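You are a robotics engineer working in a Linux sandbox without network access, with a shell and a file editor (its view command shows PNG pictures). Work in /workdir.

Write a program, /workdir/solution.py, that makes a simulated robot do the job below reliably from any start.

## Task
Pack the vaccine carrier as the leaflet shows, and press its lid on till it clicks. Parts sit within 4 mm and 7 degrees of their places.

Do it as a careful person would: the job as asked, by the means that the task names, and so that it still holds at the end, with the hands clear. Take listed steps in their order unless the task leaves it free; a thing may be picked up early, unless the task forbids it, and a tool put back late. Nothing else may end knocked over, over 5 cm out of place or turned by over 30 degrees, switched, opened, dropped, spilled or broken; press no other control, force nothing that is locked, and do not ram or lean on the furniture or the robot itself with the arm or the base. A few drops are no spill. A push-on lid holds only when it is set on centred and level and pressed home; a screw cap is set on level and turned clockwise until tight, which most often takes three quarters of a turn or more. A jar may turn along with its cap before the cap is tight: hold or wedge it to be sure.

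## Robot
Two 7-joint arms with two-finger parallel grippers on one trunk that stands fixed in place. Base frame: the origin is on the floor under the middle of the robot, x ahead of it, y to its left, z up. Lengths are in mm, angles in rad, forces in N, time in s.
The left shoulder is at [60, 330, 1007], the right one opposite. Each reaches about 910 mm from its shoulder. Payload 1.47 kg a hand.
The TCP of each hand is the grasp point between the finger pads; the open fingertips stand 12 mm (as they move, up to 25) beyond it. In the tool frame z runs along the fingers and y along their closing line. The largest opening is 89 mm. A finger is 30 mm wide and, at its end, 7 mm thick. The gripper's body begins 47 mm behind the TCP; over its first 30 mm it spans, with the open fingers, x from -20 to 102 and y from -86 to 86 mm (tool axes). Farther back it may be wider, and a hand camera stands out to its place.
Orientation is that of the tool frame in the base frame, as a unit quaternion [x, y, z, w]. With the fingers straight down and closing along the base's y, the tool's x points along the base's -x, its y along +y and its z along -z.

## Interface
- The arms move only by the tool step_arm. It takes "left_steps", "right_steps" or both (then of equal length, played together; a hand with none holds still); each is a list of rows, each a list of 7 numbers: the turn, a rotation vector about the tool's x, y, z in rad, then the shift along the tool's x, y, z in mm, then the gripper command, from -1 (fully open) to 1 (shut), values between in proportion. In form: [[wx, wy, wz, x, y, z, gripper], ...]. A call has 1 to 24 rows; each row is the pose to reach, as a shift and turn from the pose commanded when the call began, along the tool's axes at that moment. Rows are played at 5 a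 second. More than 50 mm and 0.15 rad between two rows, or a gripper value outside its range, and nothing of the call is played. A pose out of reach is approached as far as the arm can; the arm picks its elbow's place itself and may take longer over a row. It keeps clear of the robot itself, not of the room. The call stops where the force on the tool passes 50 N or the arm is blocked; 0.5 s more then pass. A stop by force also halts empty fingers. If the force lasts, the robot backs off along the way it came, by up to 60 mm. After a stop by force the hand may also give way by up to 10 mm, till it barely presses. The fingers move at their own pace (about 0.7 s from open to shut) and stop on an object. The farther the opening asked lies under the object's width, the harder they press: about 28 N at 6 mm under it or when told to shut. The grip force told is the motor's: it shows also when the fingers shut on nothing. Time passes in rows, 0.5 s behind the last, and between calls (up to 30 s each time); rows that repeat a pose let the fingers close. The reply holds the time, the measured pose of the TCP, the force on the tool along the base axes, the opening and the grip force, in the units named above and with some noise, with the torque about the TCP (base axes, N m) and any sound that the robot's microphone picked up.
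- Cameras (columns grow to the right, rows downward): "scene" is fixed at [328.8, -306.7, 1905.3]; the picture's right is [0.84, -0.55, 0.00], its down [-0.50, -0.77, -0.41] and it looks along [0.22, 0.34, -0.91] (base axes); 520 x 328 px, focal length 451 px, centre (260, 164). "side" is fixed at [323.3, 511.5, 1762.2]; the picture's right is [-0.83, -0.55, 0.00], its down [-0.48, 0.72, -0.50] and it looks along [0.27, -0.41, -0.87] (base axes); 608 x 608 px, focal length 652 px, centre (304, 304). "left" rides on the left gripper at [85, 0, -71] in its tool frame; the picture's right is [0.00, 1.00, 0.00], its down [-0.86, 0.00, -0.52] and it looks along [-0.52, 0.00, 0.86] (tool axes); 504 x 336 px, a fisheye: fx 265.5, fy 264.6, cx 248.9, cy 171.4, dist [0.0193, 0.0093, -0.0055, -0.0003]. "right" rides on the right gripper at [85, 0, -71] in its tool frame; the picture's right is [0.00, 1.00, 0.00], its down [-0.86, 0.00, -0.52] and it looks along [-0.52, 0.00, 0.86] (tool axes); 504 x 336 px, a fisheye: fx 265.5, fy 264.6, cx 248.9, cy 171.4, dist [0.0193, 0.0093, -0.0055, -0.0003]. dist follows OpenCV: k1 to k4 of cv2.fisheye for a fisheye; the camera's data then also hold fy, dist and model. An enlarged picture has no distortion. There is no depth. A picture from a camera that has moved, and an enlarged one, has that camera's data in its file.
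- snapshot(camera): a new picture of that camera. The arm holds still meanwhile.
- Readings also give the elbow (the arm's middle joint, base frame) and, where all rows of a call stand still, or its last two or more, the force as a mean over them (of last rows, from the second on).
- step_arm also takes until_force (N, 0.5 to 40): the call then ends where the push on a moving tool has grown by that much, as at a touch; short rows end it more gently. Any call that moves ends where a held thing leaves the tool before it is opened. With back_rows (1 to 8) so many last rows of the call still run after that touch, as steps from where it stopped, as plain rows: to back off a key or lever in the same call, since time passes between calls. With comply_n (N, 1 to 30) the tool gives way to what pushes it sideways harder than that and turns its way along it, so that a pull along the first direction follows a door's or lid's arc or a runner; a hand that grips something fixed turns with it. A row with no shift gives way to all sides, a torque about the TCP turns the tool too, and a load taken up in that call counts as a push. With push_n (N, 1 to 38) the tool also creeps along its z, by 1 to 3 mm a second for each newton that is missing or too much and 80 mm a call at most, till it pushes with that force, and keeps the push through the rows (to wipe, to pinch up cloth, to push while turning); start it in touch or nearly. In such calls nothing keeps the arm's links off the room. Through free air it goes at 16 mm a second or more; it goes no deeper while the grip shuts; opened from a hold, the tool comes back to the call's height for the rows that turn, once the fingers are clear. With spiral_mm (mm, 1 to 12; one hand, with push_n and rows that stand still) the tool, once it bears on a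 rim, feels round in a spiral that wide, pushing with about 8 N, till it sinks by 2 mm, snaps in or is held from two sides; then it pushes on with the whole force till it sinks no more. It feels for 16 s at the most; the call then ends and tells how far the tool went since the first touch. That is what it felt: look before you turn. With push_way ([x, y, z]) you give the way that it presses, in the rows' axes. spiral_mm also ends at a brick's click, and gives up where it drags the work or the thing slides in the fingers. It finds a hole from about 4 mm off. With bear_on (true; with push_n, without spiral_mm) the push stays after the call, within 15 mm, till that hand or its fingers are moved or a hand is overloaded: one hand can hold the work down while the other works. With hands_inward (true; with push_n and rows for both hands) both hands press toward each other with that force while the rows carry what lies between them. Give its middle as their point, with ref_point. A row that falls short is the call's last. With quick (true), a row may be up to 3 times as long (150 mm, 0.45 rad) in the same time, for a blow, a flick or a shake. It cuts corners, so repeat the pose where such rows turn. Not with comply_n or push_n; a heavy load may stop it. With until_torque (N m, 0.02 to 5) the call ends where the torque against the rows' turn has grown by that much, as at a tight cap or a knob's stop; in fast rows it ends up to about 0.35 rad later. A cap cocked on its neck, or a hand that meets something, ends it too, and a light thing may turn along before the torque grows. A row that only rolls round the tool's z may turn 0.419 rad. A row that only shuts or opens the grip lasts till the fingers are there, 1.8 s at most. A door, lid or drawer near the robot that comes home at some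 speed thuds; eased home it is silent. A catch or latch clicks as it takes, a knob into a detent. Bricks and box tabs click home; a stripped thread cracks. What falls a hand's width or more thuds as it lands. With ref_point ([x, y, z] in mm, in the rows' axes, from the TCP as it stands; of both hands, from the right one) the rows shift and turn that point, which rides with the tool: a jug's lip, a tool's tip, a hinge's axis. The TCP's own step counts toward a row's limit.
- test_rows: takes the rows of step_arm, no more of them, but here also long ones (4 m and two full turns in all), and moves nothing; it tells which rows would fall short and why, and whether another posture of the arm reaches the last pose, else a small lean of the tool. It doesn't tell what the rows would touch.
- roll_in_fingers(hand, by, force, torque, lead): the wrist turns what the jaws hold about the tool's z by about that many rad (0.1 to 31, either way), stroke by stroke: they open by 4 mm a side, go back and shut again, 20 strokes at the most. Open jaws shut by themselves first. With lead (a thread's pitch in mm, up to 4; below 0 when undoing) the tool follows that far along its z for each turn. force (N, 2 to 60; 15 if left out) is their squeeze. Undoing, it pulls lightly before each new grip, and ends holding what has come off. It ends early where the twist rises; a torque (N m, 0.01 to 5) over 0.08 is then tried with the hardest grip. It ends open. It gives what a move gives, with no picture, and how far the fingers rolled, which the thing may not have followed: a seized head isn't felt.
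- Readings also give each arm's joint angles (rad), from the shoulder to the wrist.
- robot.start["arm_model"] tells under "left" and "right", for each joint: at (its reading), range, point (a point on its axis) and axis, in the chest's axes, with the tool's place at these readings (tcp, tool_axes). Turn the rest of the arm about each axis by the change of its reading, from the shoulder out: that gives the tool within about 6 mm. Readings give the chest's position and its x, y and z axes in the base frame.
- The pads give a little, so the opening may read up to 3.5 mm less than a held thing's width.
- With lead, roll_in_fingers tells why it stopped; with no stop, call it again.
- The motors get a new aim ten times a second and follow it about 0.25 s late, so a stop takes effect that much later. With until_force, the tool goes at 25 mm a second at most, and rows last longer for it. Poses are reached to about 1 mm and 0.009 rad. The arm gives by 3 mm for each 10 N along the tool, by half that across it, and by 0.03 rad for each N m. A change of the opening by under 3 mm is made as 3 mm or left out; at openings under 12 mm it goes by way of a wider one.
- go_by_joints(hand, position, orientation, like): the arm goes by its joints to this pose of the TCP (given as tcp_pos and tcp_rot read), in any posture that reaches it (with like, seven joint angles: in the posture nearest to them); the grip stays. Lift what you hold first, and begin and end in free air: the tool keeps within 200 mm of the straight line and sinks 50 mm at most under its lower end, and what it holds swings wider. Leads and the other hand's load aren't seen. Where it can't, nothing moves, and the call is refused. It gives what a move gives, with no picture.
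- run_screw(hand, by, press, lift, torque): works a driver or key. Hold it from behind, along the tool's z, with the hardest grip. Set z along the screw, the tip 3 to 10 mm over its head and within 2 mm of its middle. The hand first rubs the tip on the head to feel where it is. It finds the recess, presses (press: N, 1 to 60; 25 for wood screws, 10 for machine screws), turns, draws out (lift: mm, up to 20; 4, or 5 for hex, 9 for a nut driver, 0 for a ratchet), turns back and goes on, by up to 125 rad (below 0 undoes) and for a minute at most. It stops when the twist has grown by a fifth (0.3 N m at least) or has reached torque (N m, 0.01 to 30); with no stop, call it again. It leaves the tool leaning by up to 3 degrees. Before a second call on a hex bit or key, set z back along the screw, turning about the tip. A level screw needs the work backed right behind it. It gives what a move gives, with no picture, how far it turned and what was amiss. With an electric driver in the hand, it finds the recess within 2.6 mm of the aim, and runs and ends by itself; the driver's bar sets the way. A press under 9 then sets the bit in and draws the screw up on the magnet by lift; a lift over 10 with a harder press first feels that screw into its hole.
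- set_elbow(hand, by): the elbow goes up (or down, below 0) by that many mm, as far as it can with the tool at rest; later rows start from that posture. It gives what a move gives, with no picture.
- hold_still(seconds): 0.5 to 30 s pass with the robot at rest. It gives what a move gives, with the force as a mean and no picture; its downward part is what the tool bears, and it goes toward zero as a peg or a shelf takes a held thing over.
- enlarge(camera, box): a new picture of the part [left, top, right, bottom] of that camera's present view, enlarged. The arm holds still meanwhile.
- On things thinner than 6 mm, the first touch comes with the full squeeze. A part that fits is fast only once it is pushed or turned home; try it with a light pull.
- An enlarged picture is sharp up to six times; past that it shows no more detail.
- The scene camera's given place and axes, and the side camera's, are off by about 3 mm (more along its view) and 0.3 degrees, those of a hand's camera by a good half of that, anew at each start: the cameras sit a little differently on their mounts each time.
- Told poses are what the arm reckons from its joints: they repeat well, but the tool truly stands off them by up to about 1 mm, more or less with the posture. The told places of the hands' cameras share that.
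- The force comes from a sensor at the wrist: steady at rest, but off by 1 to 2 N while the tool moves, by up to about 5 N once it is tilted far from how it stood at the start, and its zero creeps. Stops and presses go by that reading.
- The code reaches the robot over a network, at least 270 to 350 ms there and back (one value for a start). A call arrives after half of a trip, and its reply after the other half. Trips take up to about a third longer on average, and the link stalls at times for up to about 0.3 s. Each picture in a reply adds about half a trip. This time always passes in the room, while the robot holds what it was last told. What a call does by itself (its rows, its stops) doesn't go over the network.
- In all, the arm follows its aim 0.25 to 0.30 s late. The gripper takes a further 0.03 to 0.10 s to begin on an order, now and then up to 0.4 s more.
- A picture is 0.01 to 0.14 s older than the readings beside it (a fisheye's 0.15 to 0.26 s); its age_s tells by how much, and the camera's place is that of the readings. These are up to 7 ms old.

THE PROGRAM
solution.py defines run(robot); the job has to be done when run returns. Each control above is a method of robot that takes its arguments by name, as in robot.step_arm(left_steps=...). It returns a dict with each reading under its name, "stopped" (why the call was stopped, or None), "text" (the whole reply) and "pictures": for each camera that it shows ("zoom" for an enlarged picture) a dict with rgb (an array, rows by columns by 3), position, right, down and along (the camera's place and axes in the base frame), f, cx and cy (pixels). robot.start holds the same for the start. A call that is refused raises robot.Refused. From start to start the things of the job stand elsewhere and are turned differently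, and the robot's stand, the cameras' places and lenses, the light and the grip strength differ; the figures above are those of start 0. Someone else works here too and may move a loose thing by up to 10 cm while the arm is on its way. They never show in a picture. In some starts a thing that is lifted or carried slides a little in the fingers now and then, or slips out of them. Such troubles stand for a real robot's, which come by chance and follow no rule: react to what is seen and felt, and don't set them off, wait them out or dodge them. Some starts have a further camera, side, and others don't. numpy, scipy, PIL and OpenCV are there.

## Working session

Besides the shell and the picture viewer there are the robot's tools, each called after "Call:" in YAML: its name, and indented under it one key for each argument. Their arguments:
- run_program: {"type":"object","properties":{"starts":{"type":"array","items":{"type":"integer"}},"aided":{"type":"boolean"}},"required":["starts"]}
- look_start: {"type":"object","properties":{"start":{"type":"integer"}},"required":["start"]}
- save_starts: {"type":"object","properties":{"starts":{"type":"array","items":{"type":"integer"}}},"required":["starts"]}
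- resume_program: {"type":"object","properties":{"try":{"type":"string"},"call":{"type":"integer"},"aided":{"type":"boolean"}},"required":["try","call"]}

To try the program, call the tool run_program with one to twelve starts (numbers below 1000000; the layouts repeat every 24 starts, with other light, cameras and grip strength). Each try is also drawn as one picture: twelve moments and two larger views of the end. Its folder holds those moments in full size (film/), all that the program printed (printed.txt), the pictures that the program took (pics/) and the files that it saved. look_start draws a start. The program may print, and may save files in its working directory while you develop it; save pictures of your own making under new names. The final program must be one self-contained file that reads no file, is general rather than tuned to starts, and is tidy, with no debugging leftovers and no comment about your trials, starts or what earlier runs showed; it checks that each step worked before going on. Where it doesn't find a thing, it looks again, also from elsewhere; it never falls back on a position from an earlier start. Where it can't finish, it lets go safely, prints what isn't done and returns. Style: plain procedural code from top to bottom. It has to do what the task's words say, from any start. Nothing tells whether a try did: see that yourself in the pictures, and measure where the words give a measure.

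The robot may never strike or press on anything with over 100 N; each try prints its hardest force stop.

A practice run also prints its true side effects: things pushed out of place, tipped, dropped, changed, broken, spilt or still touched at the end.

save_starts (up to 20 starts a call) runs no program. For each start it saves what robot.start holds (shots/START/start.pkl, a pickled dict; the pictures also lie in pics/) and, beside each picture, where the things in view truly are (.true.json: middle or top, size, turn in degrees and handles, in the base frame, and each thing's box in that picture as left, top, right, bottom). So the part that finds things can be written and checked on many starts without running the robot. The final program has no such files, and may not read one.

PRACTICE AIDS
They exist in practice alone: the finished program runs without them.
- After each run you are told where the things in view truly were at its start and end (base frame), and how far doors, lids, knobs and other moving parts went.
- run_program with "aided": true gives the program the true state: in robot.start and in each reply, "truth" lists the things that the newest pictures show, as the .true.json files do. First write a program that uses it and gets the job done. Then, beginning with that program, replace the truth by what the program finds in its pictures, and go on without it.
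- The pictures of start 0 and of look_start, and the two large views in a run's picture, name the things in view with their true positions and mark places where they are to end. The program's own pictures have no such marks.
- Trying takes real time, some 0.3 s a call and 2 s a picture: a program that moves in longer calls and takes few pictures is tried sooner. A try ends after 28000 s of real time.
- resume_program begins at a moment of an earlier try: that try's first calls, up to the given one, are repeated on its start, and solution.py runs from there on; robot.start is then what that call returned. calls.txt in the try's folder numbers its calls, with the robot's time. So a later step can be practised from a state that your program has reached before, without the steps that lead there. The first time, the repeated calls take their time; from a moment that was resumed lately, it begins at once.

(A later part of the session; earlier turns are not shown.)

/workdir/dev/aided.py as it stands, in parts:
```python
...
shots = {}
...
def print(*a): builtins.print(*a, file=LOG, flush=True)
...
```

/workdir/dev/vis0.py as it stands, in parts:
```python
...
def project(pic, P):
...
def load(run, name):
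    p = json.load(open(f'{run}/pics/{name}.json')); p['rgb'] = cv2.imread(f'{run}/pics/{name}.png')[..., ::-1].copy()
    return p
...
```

View /workdir/pics/t2.png

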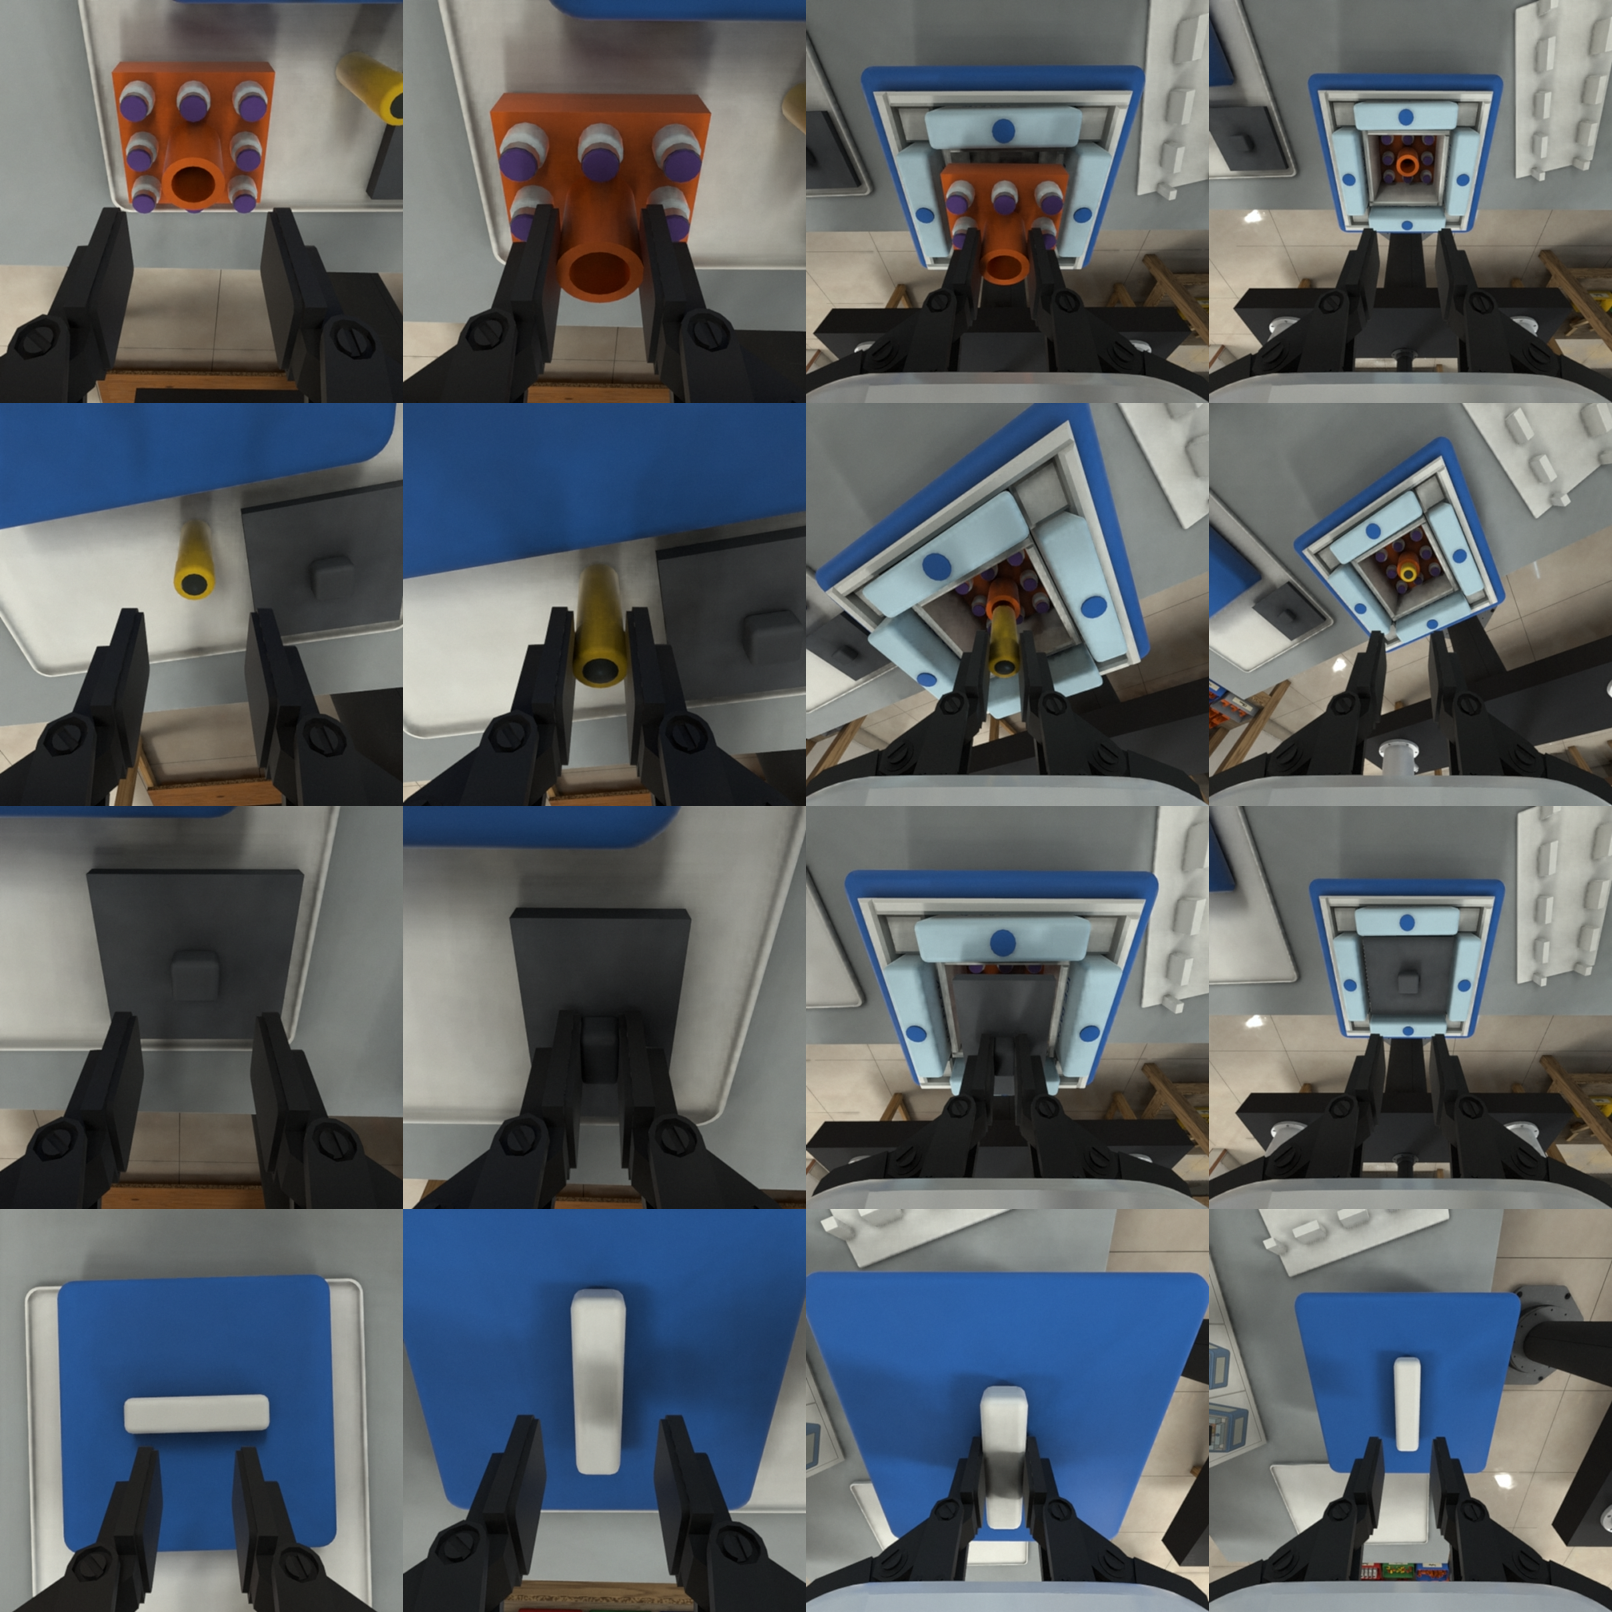

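View /workdir/runs/006_start1/film.png

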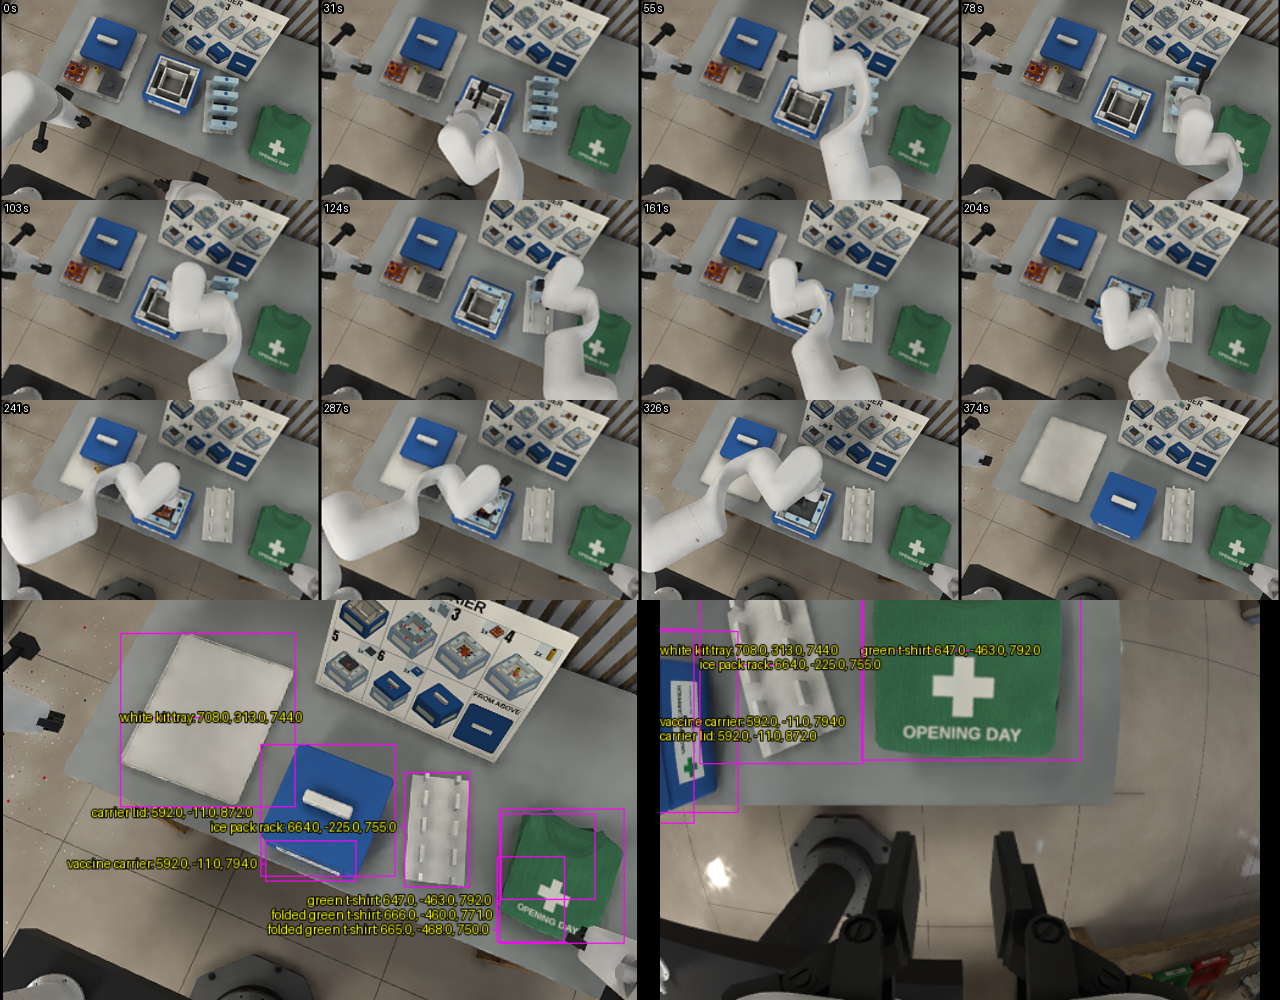

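```bash
cd /workdir/runs/006_start1 && cat printed.txt | tail -30; ls film pics | head -40; ls /workdir/start0/pics /workdir/pics | head -60
```

```text
film:
00_0s.png
01_31s.png
02_55s.png
03_78s.png
04_103s.png
05_124s.png
06_161s.png
07_204s.png
08_241s.png
09_287s.png
10_326s.png
11_374s.png

pics:
000_left.json
000_left.png
000_right.json
000_right.png
000_scene.json
000_scene.png
000_side.json
000_side.png
005_zoom.json
005_zoom.png
016_zoom.json
016_zoom.png
018_zoom.json
018_zoom.png
019_scene.json
019_scene.png
022_zoom.json
022_zoom.png
027_zoom.json
027_zoom.png
036_right.json
036_right.png
037_zoom.json
037_zoom.png
046_zoom.json
/workdir/pics:
a.png
b.png
scenes.png
t.png
t2.png

/workdir/start0/pics:
000_left.json
000_left.png
000_right.json
000_right.png
000_scene.json
000_scene.png
000_side.json
000_side.png
```

```bash
cd /workdir && cat solution.py | tail -42; for d in runs/008_start3 runs/008_start7; do echo == $d; grep -E "HELD|STOPPED|HEARD|MOVED" $d/log.txt | cut -c1-120 | head -40; done
```

```text
    S['n'] = S.get('n', 0) + 1
    if 'left_tcp_pos' not in r: return
    cur = [(t['name'], np.array(t['centre']), t['yaw'], t['tilt']) for t in r.get('truth') or [] if 'shirt' not in t['name'] and 'yaw' in t]
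    old = S.get('old', [])
    for n, c, y, ti in cur:
        near = [h for h in SH if S['grip'][h] > 0.99 and np.linalg.norm(tcp(h)[:3, 3] - c) < 130]
        same = [np.linalg.norm(c - o[1]) for o in old if o[0] == n]
        if same and min(same) > 1.5:
            if near:
                h = near[0]; T = tcp(h)
                print('      HELD', S['n'], r['t'], n, 'rel', (rz(-heading(T)) @ (c - T[:3, 3])).round(), 'yaw', round(np.degrees(wrap(rad(y) - heading(T), np.pi / 2))), 'tilt', ti, 'gf', r[h + '_grip_force'], 'w', r[h + '_width'], 'z', T[2, 3])
            elif min(same) > 4: print('      MOVED', S['n'], r['t'], n, 'by', round(min(same)), 'to', c, y, ti, 'tcps', r['left_tcp_pos'], r['right_tcp_pos'])
    S['old'] = cur + [o for o in old if o[0] not in [c[0] for c in cur]]
    if r['stopped'] and 'as was asked' not in r['stopped']: print('      STOPPED', S['n'], r['stopped'])
    if r.get('heard'): print('      HEARD', S['n'], r['heard'])
def run(robot):
    globals()['LOG'] = open('log.txt', 'w'); S['robot'] = robot; S['r'] = robot.start; S['truth'] = robot.start['truth']
    try: job()
    finally: pickle.dump(shots, open('shots.pkl', 'wb'))

def job():
    jump('right', frame([520, -400, 1020], axes(0, rad(15))))
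    h = 'right'
    for i in range(9):
        shot('s', 'scene')
        ok = sorted([frame([*t['centre'][:2], t['foot_top_z'][0]], rz(rad(t['yaw']))) for t in truths('pack') if t['tilt'] < 3 and t['centre'][0] < 735], key=lambda T: T[0, 3])
        if not ok: return
        src = ok[0]; R = axes(np.pi if src[1, 0] < 0 else 0, 0)
        T = src @ frame([0, 0, 104 - 50 + 25], R)
        S['grip'][h] = 1 - 40 / 44.4
        move(h, up(T, 100)); move(h, T, step=8, until_force=6); jaws(h, 0); t0 = S['r']['t']
        out = []; last = 0
        for z in (30, 70, 120, 120, 80, 120, 80, 120, 80, 30):
            move(h, up(T, z), step=20)
            r = S['r']; c = min((np.array(t['centre']) for t in truths('pack')), key=lambda c: np.linalg.norm(c[:2] - T[:2, 3]))
            d = round(tcp(h)[2, 3] - c[2] - 27)
            if abs(d - last) > 1.5 or r['right_grip_force'] < 15 or r['stopped']: out.append(f"[+{r['t']-t0:.1f}s z{z} slid {d} gf {r['right_grip_force']} {'LEFT' if r['stopped'] else ''}]")
            last = d
            if r['right_width'] < 5: break
        print('CYCLE', i, t0, *out)
        if S['r']['right_width'] > 5: move(h, T, step=8, until_force=6)
        jaws(h, 40); move(h, up(T, 100))
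== runs/008_start3
      HELD 6 15.7 ice pack rel [  1.   0. -27.] yaw 0 tilt 0 gf 27.4 w 22.1 z 853.0
      HELD 7 17.1 ice pack rel [ -0.   0. -27.] yaw 0 tilt 1 gf 28.1 w 22.1 z 894.1
      HELD 8 18.4 ice pack rel [  0.   0. -27.] yaw 0 tilt 1 gf 27.8 w 22.1 z 943.8
      HELD 10 20.8 ice pack rel [  0.  -0. -27.] yaw 0 tilt 1 gf 27.8 w 22.1 z 903.2
      HELD 11 22.2 ice pack rel [  1.   0. -28.] yaw 0 tilt 1 gf 28.0 w 22.1 z 944.9
      HELD 12 23.6 ice pack rel [  0.  -0. -27.] yaw 0 tilt 0 gf 27.8 w 22.1 z 903.2
      HELD 13 25.0 ice pack rel [  1.   0. -28.] yaw 0 tilt 0 gf 28.0 w 22.1 z 944.6
      HELD 14 26.4 ice pack rel [  0.  -0. -27.] yaw 0 tilt 1 gf 27.8 w 22.1 z 904.0
      HELD 15 27.8 ice pack rel [  0.   0. -27.] yaw 0 tilt 0 gf 28.0 w 22.1 z 854.2
      HELD 16 29.8 ice pack rel [  0.  -0. -28.] yaw 0 tilt 0 gf 27.6 w 22.1 z 824.6
      HELD 23 41.7 ice pack rel [ -0.   0. -28.] yaw 0 tilt 0 gf 27.5 w 22.1 z 853.7
      HELD 24 43.1 ice pack rel [  0.   1. -27.] yaw 0 tilt 0 gf 28.1 w 22.1 z 895.2
      HELD 25 44.5 ice pack rel [  1.   1. -28.] yaw 0 tilt 0 gf 27.6 w 22.1 z 942.5
      HELD 26 45.5 ice pack rel [  1.   0. -27.] yaw 0 tilt 0 gf 28.1 w 22.1 z 944.4
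      HELD 27 46.9 ice pack rel [  1.   1. -27.] yaw 0 tilt 0 gf 28.0 w 22.1 z 904.0
      HELD 28 48.3 ice pack rel [ -0.  -0. -28.] yaw 0 tilt 1 gf 28.4 w 22.1 z 943.7
      HELD 29 49.5 ice pack rel [  0.   0. -28.] yaw 0 tilt 0 gf 27.8 w 22.1 z 904.7
      HELD 30 50.7 ice pack rel [  1.   0. -28.] yaw 0 tilt 0 gf 27.9 w 22.1 z 943.7
      HELD 31 51.9 ice pack rel [  1.   0. -28.] yaw 0 tilt 0 gf 28.2 w 22.1 z 903.6
      HELD 32 53.3 ice pack rel [  1.   1. -27.] yaw 0 tilt 1 gf 28.0 w 22.1 z 855.0
      HELD 33 55.3 ice pack rel [  1.   0. -28.] yaw 0 tilt 0 gf 27.6 w 22.1 z 824.5
      HELD 40 67.0 ice pack rel [  0.   0. -26.] yaw 0 tilt 0 gf 27.9 w 22.1 z 853.3
      HELD 41 68.4 ice pack rel [  0.   0. -27.] yaw 0 tilt 1 gf 27.6 w 22.1 z 894.3
      HELD 42 69.8 ice pack rel [  0.   0. -27.] yaw 0 tilt 0 gf 28.6 w 22.1 z 944.2
      HELD 44 72.3 ice pack rel [  1.   1. -27.] yaw 0 tilt 0 gf 27.9 w 22.1 z 903.8
      HELD 45 73.7 ice pack rel [  0.   0. -27.] yaw 0 tilt 0 gf 28.1 w 22.1 z 943.7
      HELD 46 74.9 ice pack rel [  0.   1. -27.] yaw 0 tilt 0 gf 28.2 w 22.1 z 904.1
      HELD 47 76.2 ice pack rel [  1.   0. -27.] yaw 0 tilt 0 gf 27.9 w 22.1 z 944.2
      HELD 48 77.6 ice pack rel [ -0.   0. -27.] yaw 0 tilt 1 gf 27.5 w 22.1 z 904.3
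      HELD 49 79.2 ice pack rel [  1.   0. -27.] yaw 0 tilt 1 gf 28.1 w 22.1 z 853.2
      HELD 50 81.2 ice pack rel [  1.   0. -27.] yaw 0 tilt 0 gf 28.0 w 22.1 z 824.1
      HELD 57 93.6 ice pack rel [ -1.  -0. -55.] yaw 0 tilt 0 gf 28.5 w 22.1 z 854.2
      HELD 58 94.8 ice pack rel [ -2.   1. -56.] yaw 0 tilt 1 gf 27.8 w 22.1 z 893.7
      HELD 59 96.2 ice pack rel [ -1.   1. -55.] yaw 0 tilt 0 gf 27.9 w 22.1 z 944.4
      HELD 61 98.5 ice pack rel [ -1.   1. -55.] yaw 0 tilt 0 gf 28.3 w 22.1 z 904.1
      HELD 62 100.5 ice pack rel [ -1.   0. -56.] yaw 0 tilt 1 gf 27.7 w 22.1 z 943.9
      HELD 63 101.7 ice pack rel [ -2.   1. -56.] yaw 0 tilt 0 gf 27.6 w 22.1 z 903.7
      HELD 64 103.1 ice pack rel [ -2.   1. -55.] yaw 0 tilt 0 gf 27.9 w 22.1 z 944.4
      HELD 65 104.7 ice pack rel [ -1.   0. -56.] yaw 0 tilt 0 gf 27.9 w 22.1 z 903.7
      HELD 66 106.0 ice pack rel [ -2.   1. -56.] yaw 0 tilt 0 gf 28.0 w 22.1 z 854.0
== runs/008_start7
      HELD 6 16.9 ice pack rel [ -0.   0. -28.] yaw 0 tilt 1 gf 22.7 w 22.1 z 853.6
      HELD 7 18.5 ice pack rel [ -0.   1. -27.] yaw 0 tilt 1 gf 22.5 w 22.1 z 894.3
      HELD 8 20.1 ice pack rel [ -0.  -0. -27.] yaw 0 tilt 1 gf 22.3 w 22.1 z 944.0
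      HELD 10 22.8 ice pack rel [ -0.   1. -27.] yaw 0 tilt 1 gf 23.0 w 22.1 z 903.3
      HELD 11 24.3 ice pack rel [ -1.   1. -27.] yaw 0 tilt 1 gf 22.9 w 22.1 z 944.3
      HELD 12 25.9 ice pack rel [ -1.   0. -28.] yaw 0 tilt 1 gf 22.6 w 22.1 z 903.6
      HELD 13 27.4 ice pack rel [ -0.  -0. -27.] yaw 0 tilt 0 gf 23.0 w 22.1 z 944.1
      HELD 14 29.0 ice pack rel [ -1.  -0. -27.] yaw 0 tilt 0 gf 23.3 w 22.1 z 904.4
      HELD 15 30.6 ice pack rel [ -1.   1. -28.] yaw 0 tilt 1 gf 23.8 w 22.1 z 853.7
      HELD 16 32.7 ice pack rel [ -1.   0. -28.] yaw 0 tilt 1 gf 22.3 w 22.1 z 824.7
      HELD 23 45.7 ice pack rel [  1.   0. -27.] yaw 0 tilt 1 gf 22.4 w 22.1 z 854.2
      HELD 24 47.0 ice pack rel [  1.   1. -27.] yaw 0 tilt 1 gf 23.4 w 22.1 z 893.8
      HELD 25 48.6 ice pack rel [  1.   0. -27.] yaw 0 tilt 1 gf 22.7 w 22.1 z 944.4
      HELD 27 51.2 ice pack rel [  1.  -0. -26.] yaw 0 tilt 1 gf 22.9 w 22.1 z 904.3
      HELD 28 52.6 ice pack rel [  1.   0. -27.] yaw 0 tilt 1 gf 23.7 w 22.1 z 944.2
      HELD 29 54.2 ice pack rel [  0.   0. -27.] yaw 0 tilt 1 gf 22.6 w 22.1 z 903.6
      HELD 30 55.8 ice pack rel [  1.   0. -27.] yaw 0 tilt 1 gf 23.9 w 22.1 z 944.9
      HELD 31 57.3 ice pack rel [  0.  -0. -27.] yaw 0 tilt 1 gf 22.3 w 22.1 z 902.8
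      HELD 32 58.9 ice pack rel [  1.   0. -27.] yaw 0 tilt 1 gf 22.9 w 22.1 z 854.2
      HELD 33 61.0 ice pack rel [  1.   0. -27.] yaw 0 tilt 0 gf 22.9 w 22.1 z 824.4
      HELD 40 73.8 ice pack rel [ -1.  -0. -27.] yaw 0 tilt 1 gf 23.2 w 22.1 z 853.2
      HELD 41 75.3 ice pack rel [ -2.   0. -27.] yaw 0 tilt 1 gf 22.5 w 22.1 z 894.3
      HELD 42 76.9 ice pack rel [ -1.   0. -26.] yaw 0 tilt 1 gf 23.3 w 22.1 z 944.5
      HELD 43 78.0 ice pack rel [ -0.   1. -27.] yaw 0 tilt 0 gf 22.7 w 22.1 z 943.4
      HELD 44 79.3 ice pack rel [ -1.  -0. -26.] yaw 0 tilt 1 gf 22.4 w 22.1 z 904.4
      HELD 45 80.7 ice pack rel [ -1.   0. -27.] yaw 0 tilt 0 gf 22.6 w 22.1 z 943.8
      HELD 46 82.1 ice pack rel [ -1.   0. -27.] yaw 0 tilt 1 gf 23.1 w 22.1 z 904.4
      HELD 47 83.4 ice pack rel [ -0.  -0. -27.] yaw 0 tilt 1 gf 23.0 w 22.1 z 943.8
      HELD 48 84.8 ice pack rel [ -1.  -0. -27.] yaw 0 tilt 0 gf 22.9 w 22.1 z 904.2
      HELD 49 86.3 ice pack rel [ -1.   0. -27.] yaw 0 tilt 0 gf 23.5 w 22.1 z 854.0
      HELD 50 88.6 ice pack rel [ -1.  -0. -27.] yaw 0 tilt 0 gf 23.1 w 22.1 z 823.9
      HELD 57 101.6 ice pack rel [  1.  -0. -27.] yaw 0 tilt 1 gf 23.1 w 22.1 z 853.9
      HELD 58 103.1 ice pack rel [  0.  -0. -27.] yaw 0 tilt 1 gf 22.8 w 22.1 z 893.4
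      HELD 59 104.7 ice pack rel [  0.   1. -28.] yaw 0 tilt 0 gf 22.8 w 22.1 z 944.5
      HELD 60 105.8 ice pack rel [  0.  -0. -28.] yaw 0 tilt 0 gf 22.7 w 22.1 z 943.5
      HELD 61 107.2 ice pack rel [  1.   0. -27.] yaw 0 tilt 0 gf 22.7 w 22.1 z 903.8
      HELD 62 108.7 ice pack rel [  0.  -0. -27.] yaw 0 tilt 0 gf 22.7 w 22.1 z 945.0
      HELD 63 110.3 ice pack rel [ -0.   1. -26.] yaw 0 tilt 0 gf 22.8 w 22.1 z 903.5
      HELD 64 111.9 ice pack rel [  1.   0. -27.] yaw 0 tilt 1 gf 22.9 w 22.1 z 944.4
      HELD 65 113.5 ice pack rel [ -0.  -0. -27.] yaw 0 tilt 1 gf 22.8 w 22.1 z 903.3
```

```bash
cd /workdir && for d in runs/006_start7 runs/006_start3; do echo == $d; grep -B14 -A3 LOST $d/log.txt | cut -c1-170; done
```

```text
== runs/006_start7
wall shut t=20.1 p=[578.4, -106.6, 849.5] F=[-1.8, 0.3, 0.9] M=[-0.17, 0.18, -0.14] w=22.1 gf=23.1 q=[0.2, 0.4, 0.2, 1.8, -0.1, 0.9, 2.2] stop=
      HELD 8 23.9 vaccine carrier rel [  1.  84. -55.] yaw 0 tilt 0 gf 23.2 w 22.1 z 849.0
dragged t=23.9 p=[508.2, -120.6, 849.0] F=[1.6, -1.3, 2.4] M=[-0.05, -0.08, -0.13] w=22.1 gf=23.2 q=[0.2, 0.2, 0.2, 2.1, -0.1, 0.8, 2.1] stop=
   truth carrier [([592.0, -122.0, 794.0], -90.0, 0, [740.0, 848.0])]
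plan pack slack 60.8 lean 0 headings [-83.  90.]
 at grasp t=43.9 p=[600.1, -394.3, 851.0] F=[-0.1, 0.1, 0.2] M=[0.0, -0.02, 0.0] w=40.8 gf=0.0 q=[0.0, 0.4, -0.2, 1.9, 0.1, 0.9, 1.3] stop=
 shut t=45.7 p=[600.2, -394.4, 851.5] F=[-0.3, -0.1, 0.6] M=[0.01, -0.02, 0.01] w=22.1 gf=22.7 q=[0.0, 0.4, -0.2, 1.9, 0.1, 0.9, 1.3] stop=
      HELD 23 48.0 ice pack rel [  1.   0. -71.] yaw 0 tilt 0 gf 22.8 w 22.1 z 881.8
 lifted t=48.0 p=[600.9, -395.4, 881.8] F=[0.0, 0.0, -2.0] M=[0.0, 0.01, 0.0] w=22.1 gf=22.8 q=[0.0, 0.3, -0.2, 1.9, 0.1, 0.9, 1.3] stop=
      HELD 24 50.0 ice pack rel [  1.  -0. -71.] yaw 0 tilt 1 gf 23.0 w 22.1 z 1001.8
      MOVED 25 55.0 ice pack by 109 to [ 657. -287.  758.] -10.0 89 tcps [520.0, 399.7, 1020.1] [640.4, -182.1, 1003.4]
      MOVED 25 55.0 ice pack by 56 to [ 663. -445.  797.] -87.0 1 tcps [520.0, 399.7, 1020.1] [640.4, -182.1, 1003.4]
      STOPPED 25 stopped in row 21 (right hand): the held thing left the tool; the commanded pose is now the measured one
 carried t=55.0 p=[640.4, -182.1, 1003.4] F=[-0.3, -0.2, 0.5] M=[0.05, -0.05, 0.0] w=0.0 gf=14.9 q=[0.1, 0.4, 0.2, 1.4, -0.1, 1.3, -0.6] stop=stopped in row 21 (right han
LOST pack
   truth pack [([659.0, -281.0, 754.0], -15.0, 88, [740.0, 768.0]), ([664.0, -452.0, 797.0], -87.0, 7, [740.0, 854.0]), ([713.0, -382.0, 797.0], -84.0, 0, [745.0, 849.0])
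      MOVED 27 57.3 ice pack by 7 to [ 659. -281.  754.] -15.0 88 tcps [520.0, 399.7, 1020.1] [640.4, -182.2, 1003.3]
      MOVED 27 57.3 ice pack by 7 to [ 664. -452.  797.] -87.0 7 tcps [520.0, 399.7, 1020.1] [640.4, -182.2, 1003.3]
== runs/006_start3
wall t=16.9 p=[620.4, -154.3, 848.9] F=[-0.3, 0.2, 0.0] M=[-0.04, -0.05, 0.01] w=40.3 gf=0.1 q=[0.2, 0.5, 0.1, 1.7, -0.0, 0.9, 1.9] stop=
wall shut t=18.3 p=[620.2, -154.3, 848.8] F=[-1.3, 0.4, 0.0] M=[-0.04, -0.33, 0.02] w=22.1 gf=28.0 q=[0.2, 0.5, 0.1, 1.7, -0.0, 0.9, 1.9] stop=
      HELD 8 23.6 vaccine carrier rel [  0.  84. -54.] yaw 0 tilt 0 gf 27.8 w 22.1 z 848.2
dragged t=23.6 p=[506.8, -157.1, 848.2] F=[1.5, -0.3, -0.1] M=[-0.18, 0.18, -0.1] w=22.1 gf=27.8 q=[0.3, 0.2, 0.1, 2.2, -0.0, 0.8, 2.0] stop=
   truth carrier [([591.0, -157.0, 794.0], -90.0, 0, [740.0, 848.0])]
plan pack slack 71.7 lean 0 headings [-84.  90.]
 at grasp t=41.7 p=[596.0, -348.9, 851.4] F=[-0.4, 0.0, 0.3] M=[-0.03, -0.06, -0.01] w=40.6 gf=0.0 q=[0.2, 0.4, -0.2, 1.9, 0.1, 0.9, 1.3] stop=
 shut t=43.1 p=[596.2, -348.9, 851.7] F=[-0.1, 0.3, 0.3] M=[-0.09, -0.09, 0.01] w=22.1 gf=27.4 q=[0.2, 0.4, -0.2, 1.9, 0.1, 0.9, 1.3] stop=
      HELD 23 45.2 ice pack rel [  1.  -1. -54.] yaw 0 tilt 1 gf 27.7 w 22.1 z 882.3
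 lifted t=45.2 p=[595.8, -349.0, 882.3] F=[-0.6, 0.7, -1.9] M=[-0.09, -0.1, -0.01] w=22.1 gf=27.7 q=[0.2, 0.3, -0.3, 1.9, 0.1, 0.9, 1.4] stop=
      MOVED 24 46.7 ice pack by 31 to [ 595. -349.  797.] -83.0 0 tcps [520.2, 399.7, 1019.8] [596.2, -349.4, 955.3]
      STOPPED 24 stopped in row 4 (right hand): the held thing left the tool; the commanded pose is now the measured one
 carried t=53.5 p=[651.0, -157.6, 1001.9] F=[-0.3, 0.4, -0.2] M=[-0.09, -0.05, 0.0] w=0.0 gf=18.5 q=[0.1, 0.5, 0.2, 1.3, -0.1, 1.4, -1.2] stop=
LOST pack
   truth pack [([595.0, -349.0, 797.0], -83.0, 0, [745.0, 849.0]), ([651.0, -343.0, 797.0], -84.0, 0, [745.0, 849.0]), ([707.0, -337.0, 797.0], -84.0, 0, [745.0, 849.0]),
```

```bash
cd /workdir && grep -H -B3 "MOVED" runs/006_start{0,6,10}/log.txt runs/008*/log.txt | grep -v "HELD" | cut -c1-200 | head -40; echo; for k in "vial holder" "temperature logger" "foam pad" "carrier lid"; do echo $k; for d in runs/006_start*; do echo -n "$d: "; grep "HELD.*$k" $d/log.txt | sed -E 's/.*rel \[ *([-0-9.]+) +([-0-9.]+) +([-0-9.]+)\].*/\3/' | tr '\n' ' '; echo; done; done; grep -h CYCLE runs/00[78]*/log.txt | grep slid | cut -c1-170
```

```text
runs/006_start0/log.txt:      MOVED 5 14.3 vaccine carrier by 78 to [597.  46. 794.] -117.0 0 tcps [599.7, 95.3, 899.4] [520.1, -400.2, 1020.0]
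--
runs/006_start0/log.txt- down t=112.0 p=[538.7, -38.7, 873.0] F=[0.3, 0.2, -2.0] M=[-0.04, 0.04, 0.0] w=22.0 gf=28.2 q=[0.2, 0.4, 0.4, 1.8, -0.2, 1.0, 0.7] stop=stopped in row 23 (right hand): the for
runs/006_start0/log.txt-   bottom [538.7 -39.3 766. ]
runs/006_start0/log.txt:      MOVED 58 113.4 ice pack by 7 to [538. -38. 812.] 176.0 0 tcps [520.0, 449.9, 1020.1] [538.8, -38.7, 873.1]
--
runs/006_start0/log.txt- down t=153.0 p=[545.2, 79.8, 872.7] F=[0.1, -0.5, -1.6] M=[-0.02, 0.05, 0.0] w=22.0 gf=27.6 q=[0.4, 0.7, 0.4, 1.4, -0.3, 1.1, 0.9] stop=stopped in row 24 (right hand): the for
runs/006_start0/log.txt-   bottom [544.8  79.8 765.7]
runs/006_start0/log.txt:      MOVED 82 154.4 ice pack by 7 to [545.  81. 812.] 177.0 0 tcps [520.0, 449.9, 1020.1] [544.7, 79.3, 873.0]
--
runs/006_start0/log.txt- down t=197.5 p=[481.8, 10.0, 877.0] F=[-0.2, 0.2, -0.2] M=[0.0, 0.05, 0.0] w=22.0 gf=28.1 q=[-0.5, 0.4, 1.2, 2.3, 0.3, 0.4, -1.3] stop=stopped in row 23 (right hand): the forc
runs/006_start0/log.txt-   bottom [482.6  24.1 765.9]
runs/006_start0/log.txt:      MOVED 106 199.0 ice pack by 6 to [482.  24. 812.] -93.0 0 tcps [520.0, 449.9, 1020.1] [481.7, 10.0, 876.9]
--
runs/006_start6/log.txt- down t=114.2 p=[591.9, 20.7, 873.0] F=[0.1, 0.1, -1.8] M=[-0.02, 0.02, -0.01] w=22.1 gf=27.8 q=[0.4, 0.7, 0.3, 1.4, -0.2, 1.1, 0.7] stop=stopped in row 24 (right hand): the fo
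runs/006_start6/log.txt-   bottom [592.1  20.7 766. ]
runs/006_start6/log.txt:      MOVED 58 115.6 ice pack by 7 to [593.  20. 812.] -180.0 0 tcps [521.5, 449.9, 1019.2] [591.9, 20.7, 873.1]
--
runs/006_start6/log.txt- down t=170.8 p=[585.5, 140.4, 875.9] F=[-0.2, -0.1, -0.8] M=[-0.04, 0.04, -0.01] w=22.1 gf=27.8 q=[0.6, 0.8, 0.3, 1.2, -0.4, 1.0, 1.0] stop=stopped in row 24 (right hand): the
runs/006_start6/log.txt-   bottom [591.9 140.6 765.9]
runs/006_start6/log.txt:      MOVED 91 172.3 ice pack by 5 to [594. 140. 812.] 180.0 0 tcps [521.5, 449.9, 1019.2] [585.6, 140.5, 875.9]
--
runs/006_start6/log.txt- down t=212.2 p=[532.2, 81.3, 873.1] F=[0.1, 0.0, -1.7] M=[0.02, -0.01, 0.0] w=22.1 gf=27.5 q=[0.3, 0.7, 0.5, 1.4, -0.4, 1.1, -0.6] stop=stopped in row 24 (right hand): the for
runs/006_start6/log.txt-   bottom [531.7  81.1 766.1]
runs/006_start6/log.txt:      MOVED 115 213.7 ice pack by 5 to [532.  81. 812.] -90.0 0 tcps [521.5, 449.9, 1019.2] [532.2, 81.4, 873.1]
--
runs/006_start6/log.txt- entered t=250.2 p=[591.4, 80.6, 906.7] F=[-0.6, 0.0, -0.1] M=[-0.03, -0.06, -0.04] w=28.2 gf=28.1 q=[0.6, 0.4, -0.2, 1.6, 0.1, 1.1, 0.4] stop=stopped in row 11 (left hand): th
runs/006_start6/log.txt-   bottom [591.7  80.3 838.7]
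runs/006_start6/log.txt:      MOVED 140 251.7 vial holder by 78 to [593.  80. 790.] -91.0 0 tcps [592.0, 81.4, 906.7] [520.4, -449.4, 1019.2]
runs/006_start6/log.txt- open t=251.7 p=[592.0, 81.4, 906.7] F=[-0.4, 0.2, -0.1] M=[-0.04, -0.06, 0.01] w=35.2 gf=0.0 q=[0.6, 0.5, -0.2, 1.6, 0.1, 1.1, 0.4] stop=
runs/006_start6/log.txt-   truth holder [([593.0, 80.0, 790.0], -91.0, 0, [760.0, 820.0])]
runs/006_start6/log.txt-plan logger slack 118.5 lean 0 headings [ -4. -31.]
runs/006_start6/log.txt:      MOVED 151 265.3 carrier lid by 30 to [760. 382. 776.] -91.0 0 tcps [633.5, 358.0, 835.6] [520.4, -449.5, 1019.2]
--
runs/006_start10/log.txt- down t=73.9 p=[650.2, 83.5, 876.8] F=[-0.1, -0.1, -1.9] M=[-0.01, -0.01, 0.01] w=22.1 gf=26.2 q=[0.2, 0.9, 0.6, 1.1, -0.2, 1.0, -0.9] stop=stopped in row 19 (right hand): the
runs/006_start10/log.txt-   bottom [650.2  91.8 766.2]
runs/006_start10/log.txt:      MOVED 34 75.6 ice pack by 7 to [651.  94. 812.] -89.0 0 tcps [519.9, 450.3, 1018.7] [650.1, 83.9, 876.9]
--
runs/006_start10/log.txt- down t=116.1 p=[591.1, 33.1, 873.3] F=[-0.1, 0.0, -1.8] M=[0.01, 0.03, 0.01] w=22.1 gf=26.0 q=[0.4, 0.7, 0.3, 1.4, -0.2, 1.1, 0.7] stop=stopped in row 23 (right hand): the fo
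runs/006_start10/log.txt-   bottom [591.7  33.3 766.3]

vial holder
runs/006_start0: -38. -38. -38. -37. -37. -37. -118. 
runs/006_start1: -38. -37. -37. -38. -37. -37. -119. 
runs/006_start10: -37. -38. -38. -38. -37. -38. 
runs/006_start11: -38. -38. -38. -38. -38. -38. -117. 
runs/006_start2: -38. -38. -38. -38. -38. -37. -38. -37. 
runs/006_start3: 
runs/006_start5: -37. -40. -40. -40. -40. -40. -40. -117. 
runs/006_start6: -37. -37. -38. -39. -39. -39. -39. -118. 
runs/006_start7: 
runs/006_start8: -39. -39. -39. -39. -39. -39. -117. 
runs/006_start9: -38. -38. -38. -38. -38. -38. 
temperature logger
runs/006_start0: -37. -37. -37. -38. -38. -37. -37. -98. 
runs/006_start1: -37. -38. -38. -38. -37. -38. -37. 
runs/006_start10: -37. -36. -37. -36. -36. -36. 
runs/006_start11: -36. -36. -36. -36. -36. -36. -98. 
runs/006_start2: -38. -38. -38. -38. -38. -38. 
runs/006_start3: 
runs/006_start5: -37. -37. -37. -37. -36. -36. -36. 
runs/006_start6: -36. -36. -37. -37. -37. -36. -36. -36. -98. 
runs/006_start7: 
runs/006_start8: -38. -38. -39. -39. -39. -39. -98. 
runs/006_start9: -37. -37. -37. -37. -37. -37. 
foam pad
runs/006_start0: -26. -25. -26. -25. -25. -25. -56. 
runs/006_start1: -25. -25. -25. -25. -25. -25. 
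runs/006_start10: -25. -25. -25. -24. -25. -25. 
runs/006_start11: -26. -25. -26. -26. -25. -25. 
runs/006_start2: -26. -26. -26. -26. -26. -26. 
runs/006_start3: 
runs/006_start5: -25. -25. -25. -26. -26. -32. -32. -55. 
runs/006_start6: -25. -25. -25. -25. -25. -25. -56. 
runs/006_start7: 
runs/006_start8: -24. -24. -24. -24. -24. -24. -55. 
runs/006_start9: -24. -24. -25. -24. -25. -24. -25. 
carrier lid
runs/006_start0: -36. -37. -42. -42. -42. -42. -42. -36. 
runs/006_start1: -37. -37. -37. -37. -37. -37. -37. -37. 
runs/006_start10: 
runs/006_start11: -36. -36. -35. -35. -36. -35. -35. 
runs/006_start2: -40. -40. -40. -40. -41. -40. -41. -39. 
runs/006_start3: 
runs/006_start5: -36. -36. -36. -36. -36. -37. -37. -35. 
runs/006_start6: -35. -36. -35. -35. -36. -35. -35. -36. 
runs/006_start7: 
runs/006_start8: -36. -36. -37. -37. -36. -37. -35. 
runs/006_start9: -35. -35. -35. -35. -36. -36. -35. -35. 
CYCLE 8 219.7 [+1.2s z30 slid -2 gf 28.1 ]
CYCLE 4 120.2 [+1.3s z30 slid 31 gf 22.7 ]
CYCLE 5 145.0 [+7.8s z120 slid 4 gf 27.7 ]
CYCLE 8 224.2 [+1.2s z30 slid 32 gf 27.6 ]
CYCLE 3 91.6 [+2.0s z30 slid 28 gf 28.5 ]
CYCLE 4 117.8 [+1.4s z30 slid 31 gf 28.0 ]
CYCLE 8 220.8 [+10.8s z120 slid 3 gf 28.0 ]
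CYCLE 4 128.9 [+1.4s z30 slid 31 gf 22.7 ] [+10.2s z80 slid 38 gf 23.2 ]
CYCLE 7 215.5 [+9.0s z120 slid 3 gf 23.1 ] [+15.1s z30 slid 6 gf 22.9 ]
```

```bash
cd /workdir && cat > dev/col.py <<'E'
import sys; sys.path.insert(0,'dev')
from vis0 import *
np.set_printoptions(linewidth=200,suppress=True)
def at(pic,P):
    uv=project(pic,np.array(P,float).reshape(-1,3)).round().astype(int); h,w=pic['rgb'].shape[:2]
    ok=(uv[:,0]>=0)&(uv[:,0]<w)&(uv[:,1]>=0)&(uv[:,1]<h)
    return np.median(pic['rgb'][uv[ok,1],uv[ok,0]],0).astype(int) if ok.any() else None
def loc(t,p):
    a=np.radians(t['yaw']); p=np.array(p,float).reshape(-1,3)
    return np.c_[t['centre'][0]+np.cos(a)*p[:,0]-np.sin(a)*p[:,1], t['centre'][1]+np.sin(a)*p[:,0]+np.cos(a)*p[:,1], t['foot_top_z'][0]+p[:,2]]
for k in [0,1,2,5,6,8,9,11]:
    sh=pickle.load(open(f'runs/006_start{k}/shots.pkl','rb'))
    def T(n,name): return [t for t in sh[n]['truth'] if t['name']==name]
    out=[]
    for n in ['carrier0','carrier1']:
        c=T(n,'vaccine carrier')[0]; p=sh[n]['pic']
        out+= [n, at(p,loc(c,[[x,y,0] for x in range(-60,60,10) for y in (150,160)])), at(p,loc(c,[[x,77,108] for x in range(-60,60,10)])), at(p,loc(c,[[x,88,99] for x in range(-60,60,10)]))]
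    n='rack0'; c=sorted(T(n,'ice pack'),key=lambda t:t['centre'][0])[2]; p=sh[n]['pic']
    out+=['pack',at(p,loc(c,[[x,0,104] for x in (-30,-20,20,30)])),at(p,loc(c,[[0,0,104]]))]
    n='holder_v'; c=T(n,'vial holder')[0]; p=sh[n]['pic']
    out+=['hold',at(p,loc(c,[[x,y,22] for x in (-14,14) for y in (-33,33)])),at(p,loc(c,[[28,28,40],[-28,28,40],[0,28,40]]))]
    n='logger_v'; c=T(n,'temperature logger')[0]; p=sh[n]['pic']
    out+=['log',at(p,loc(c,[[7.5,0,55],[-7.5,0,55],[0,7.5,55],[0,-7.5,55]]))]
    n='foam_v'; c=T(n,'foam pad')[0]; p=sh[n]['pic']
    out+=['foam',at(p,loc(c,[[x,y,10] for x in (-30,30) for y in (-30,30)])),at(p,loc(c,[[-55,y,0] for y in (-30,0,30)]))]
    print(k,*out)
print('scene')
for k in range(12):
    st=pickle.load(open(f'shots/{k}/start.pkl','rb')); p=st['pictures']['scene']; tr=json.load(open(f'shots/{k}/pics/000_scene.true.json'))['things']
    g=lambda name:[t for t in tr if t['name']==name][0]
    tab=at(p,[[x,y,740] for x in range(490,830,20) for y in range(-500,500,20)])
    print(k,tab,'lid',at(p,loc(g('carrier lid'),[[x,y,40] for x in (-60,60) for y in (-60,60)])),'handle',at(p,loc(g('carrier lid'),[[x,0,64] for x in (-20,0,20)])),'pack',at(p,loc(g('ice pack'),[[x,0,104] for x in (-30,-20,20,30)])),'foam',at(p,loc(g('foam pad'),[[x,y,10] for x in (-30,30) for y in (-30,30)])), list(st['pictures']))
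E
python dev/col.py
```

```text
0 carrier0 [94 93 87] [180 174 162] [ 42  74 117] carrier1 [87 86 80] [171 165 150] [37 63 98] pack [161 182 182] [ 41  82 136] hold [100  44  18] [66 47 68] log [125 104  31] foam [50 48 46] [116 110  98]
1 carrier0 [77 78 78] [176 175 167] [ 36  67 113] carrier1 [100 102 100] [179 177 169] [ 37  70 120] pack [164 188 196] [ 39  84 147] hold [129  58  21] [67 51 92] log [123 104  46] foam [55 56 56] [139 138 129]
2 carrier0 [86 87 83] [164 162 149] [ 35  63 102] carrier1 [86 87 82] [166 164 152] [ 36  63 101] pack [146 166 168] [ 34  72 123] hold [91 42 16] [52 40 73] log [122  99  30] foam [47 50 51] [108 109 104]
5 carrier0 [118 126 130] [185 190 188] [ 41  82 143] carrier1 [133 141 145] [201 206 205] [ 46  90 154] pack [199 218 222] [ 57 106 174] hold [155  73  32] [ 85  65 125] log [160 142  39] foam [60 64 67] [171 175 173]
6 carrier0 [88 92 95] [185 187 192] [ 42  81 144] carrier1 [104 109 111] [153 155 161] [ 44  74 127] pack [167 187 197] [ 40  85 149] hold [128  59  26] [63 47 94] log [155 127  37] foam [52 54 58] [138 135 135]
8 carrier0 [77 77 74] [173 165 156] [ 39  65 107] carrier1 [95 93 91] [169 161 153] [ 40  66 106] pack [156 181 190] [ 43  87 147] hold [150  64  26] [63 45 78] log [158 119  27] foam [40 39 38] [131 122 115]
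9 carrier0 [95 95 91] [122 124 127] [ 43  71 112] carrier1 [100 100  96] [114 118 123] [ 42  70 110] pack [142 159 160] [ 35  71 121] hold [127  60  23] [67 50 96] log [139 120  36] foam [42 44 45] [141 142 135]
11 carrier0 [94 97 95] [114 111 104] [180 179 171] carrier1 [103 105 104] [135 135 127] [177 177 172] pack [157 178 183] [ 35  77 132] hold [150  66  26] [ 80  56 103] log [196 151  35] foam [62 61 60] [160 151 139]
scene
0 [82 83 79] lid [32 56 87] handle [142 134 116] pack [126 139 133] foam [51 50 47] ['scene', 'right', 'left', 'side']
1 [109 110 111] lid [ 37  73 122] handle [191 183 170] pack [154 173 176] foam [64 64 66] ['scene', 'right', 'left', 'side']
2 [ 95  97 103] lid [ 33  67 117] handle [170 169 167] pack [133 154 163] foam [59 61 64] ['scene', 'right', 'left', 'side']
3 [141 141 149] lid [ 46  92 164] handle [173 172 177] pack [188 212 228] foam [89 89 96] ['scene', 'right', 'left', 'side']
4 [92 97 99] lid [ 34  66 110] handle [159 158 153] pack [136 159 165] foam [53 55 55] ['scene', 'right', 'left', 'side']
5 [111 122 133] lid [ 41  92 163] handle [209 217 216] pack [164 197 211] foam [74 80 85] ['scene', 'right', 'left', 'side']
6 [ 95  97 100] lid [ 35  73 130] handle [191 183 177] pack [149 166 174] foam [59 58 60] ['scene', 'right', 'left', 'side']
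7 [112 109 109] lid [ 40  72 121] handle [183 170 163] pack [146 160 166] foam [67 64 65] ['scene', 'right', 'left', 'side']
8 [99 96 99] lid [ 35  65 112] handle [161 154 146] pack [153 168 173] foam [67 65 66] ['scene', 'right', 'left', 'side']
9 [120 121 121] lid [ 44  87 143] handle [209 203 189] pack [159 181 182] foam [78 78 76] ['scene', 'right', 'left', 'side']
10 [101 107 109] lid [ 41  75 123] handle [192 183 173] pack [155 172 176] foam [66 63 63] ['scene', 'right', 'left', 'side']
11 [ 97 102 109] lid [ 37  78 138] handle [182 185 180] pack [137 163 172] foam [62 66 68] ['scene', 'right', 'left', 'side']
```

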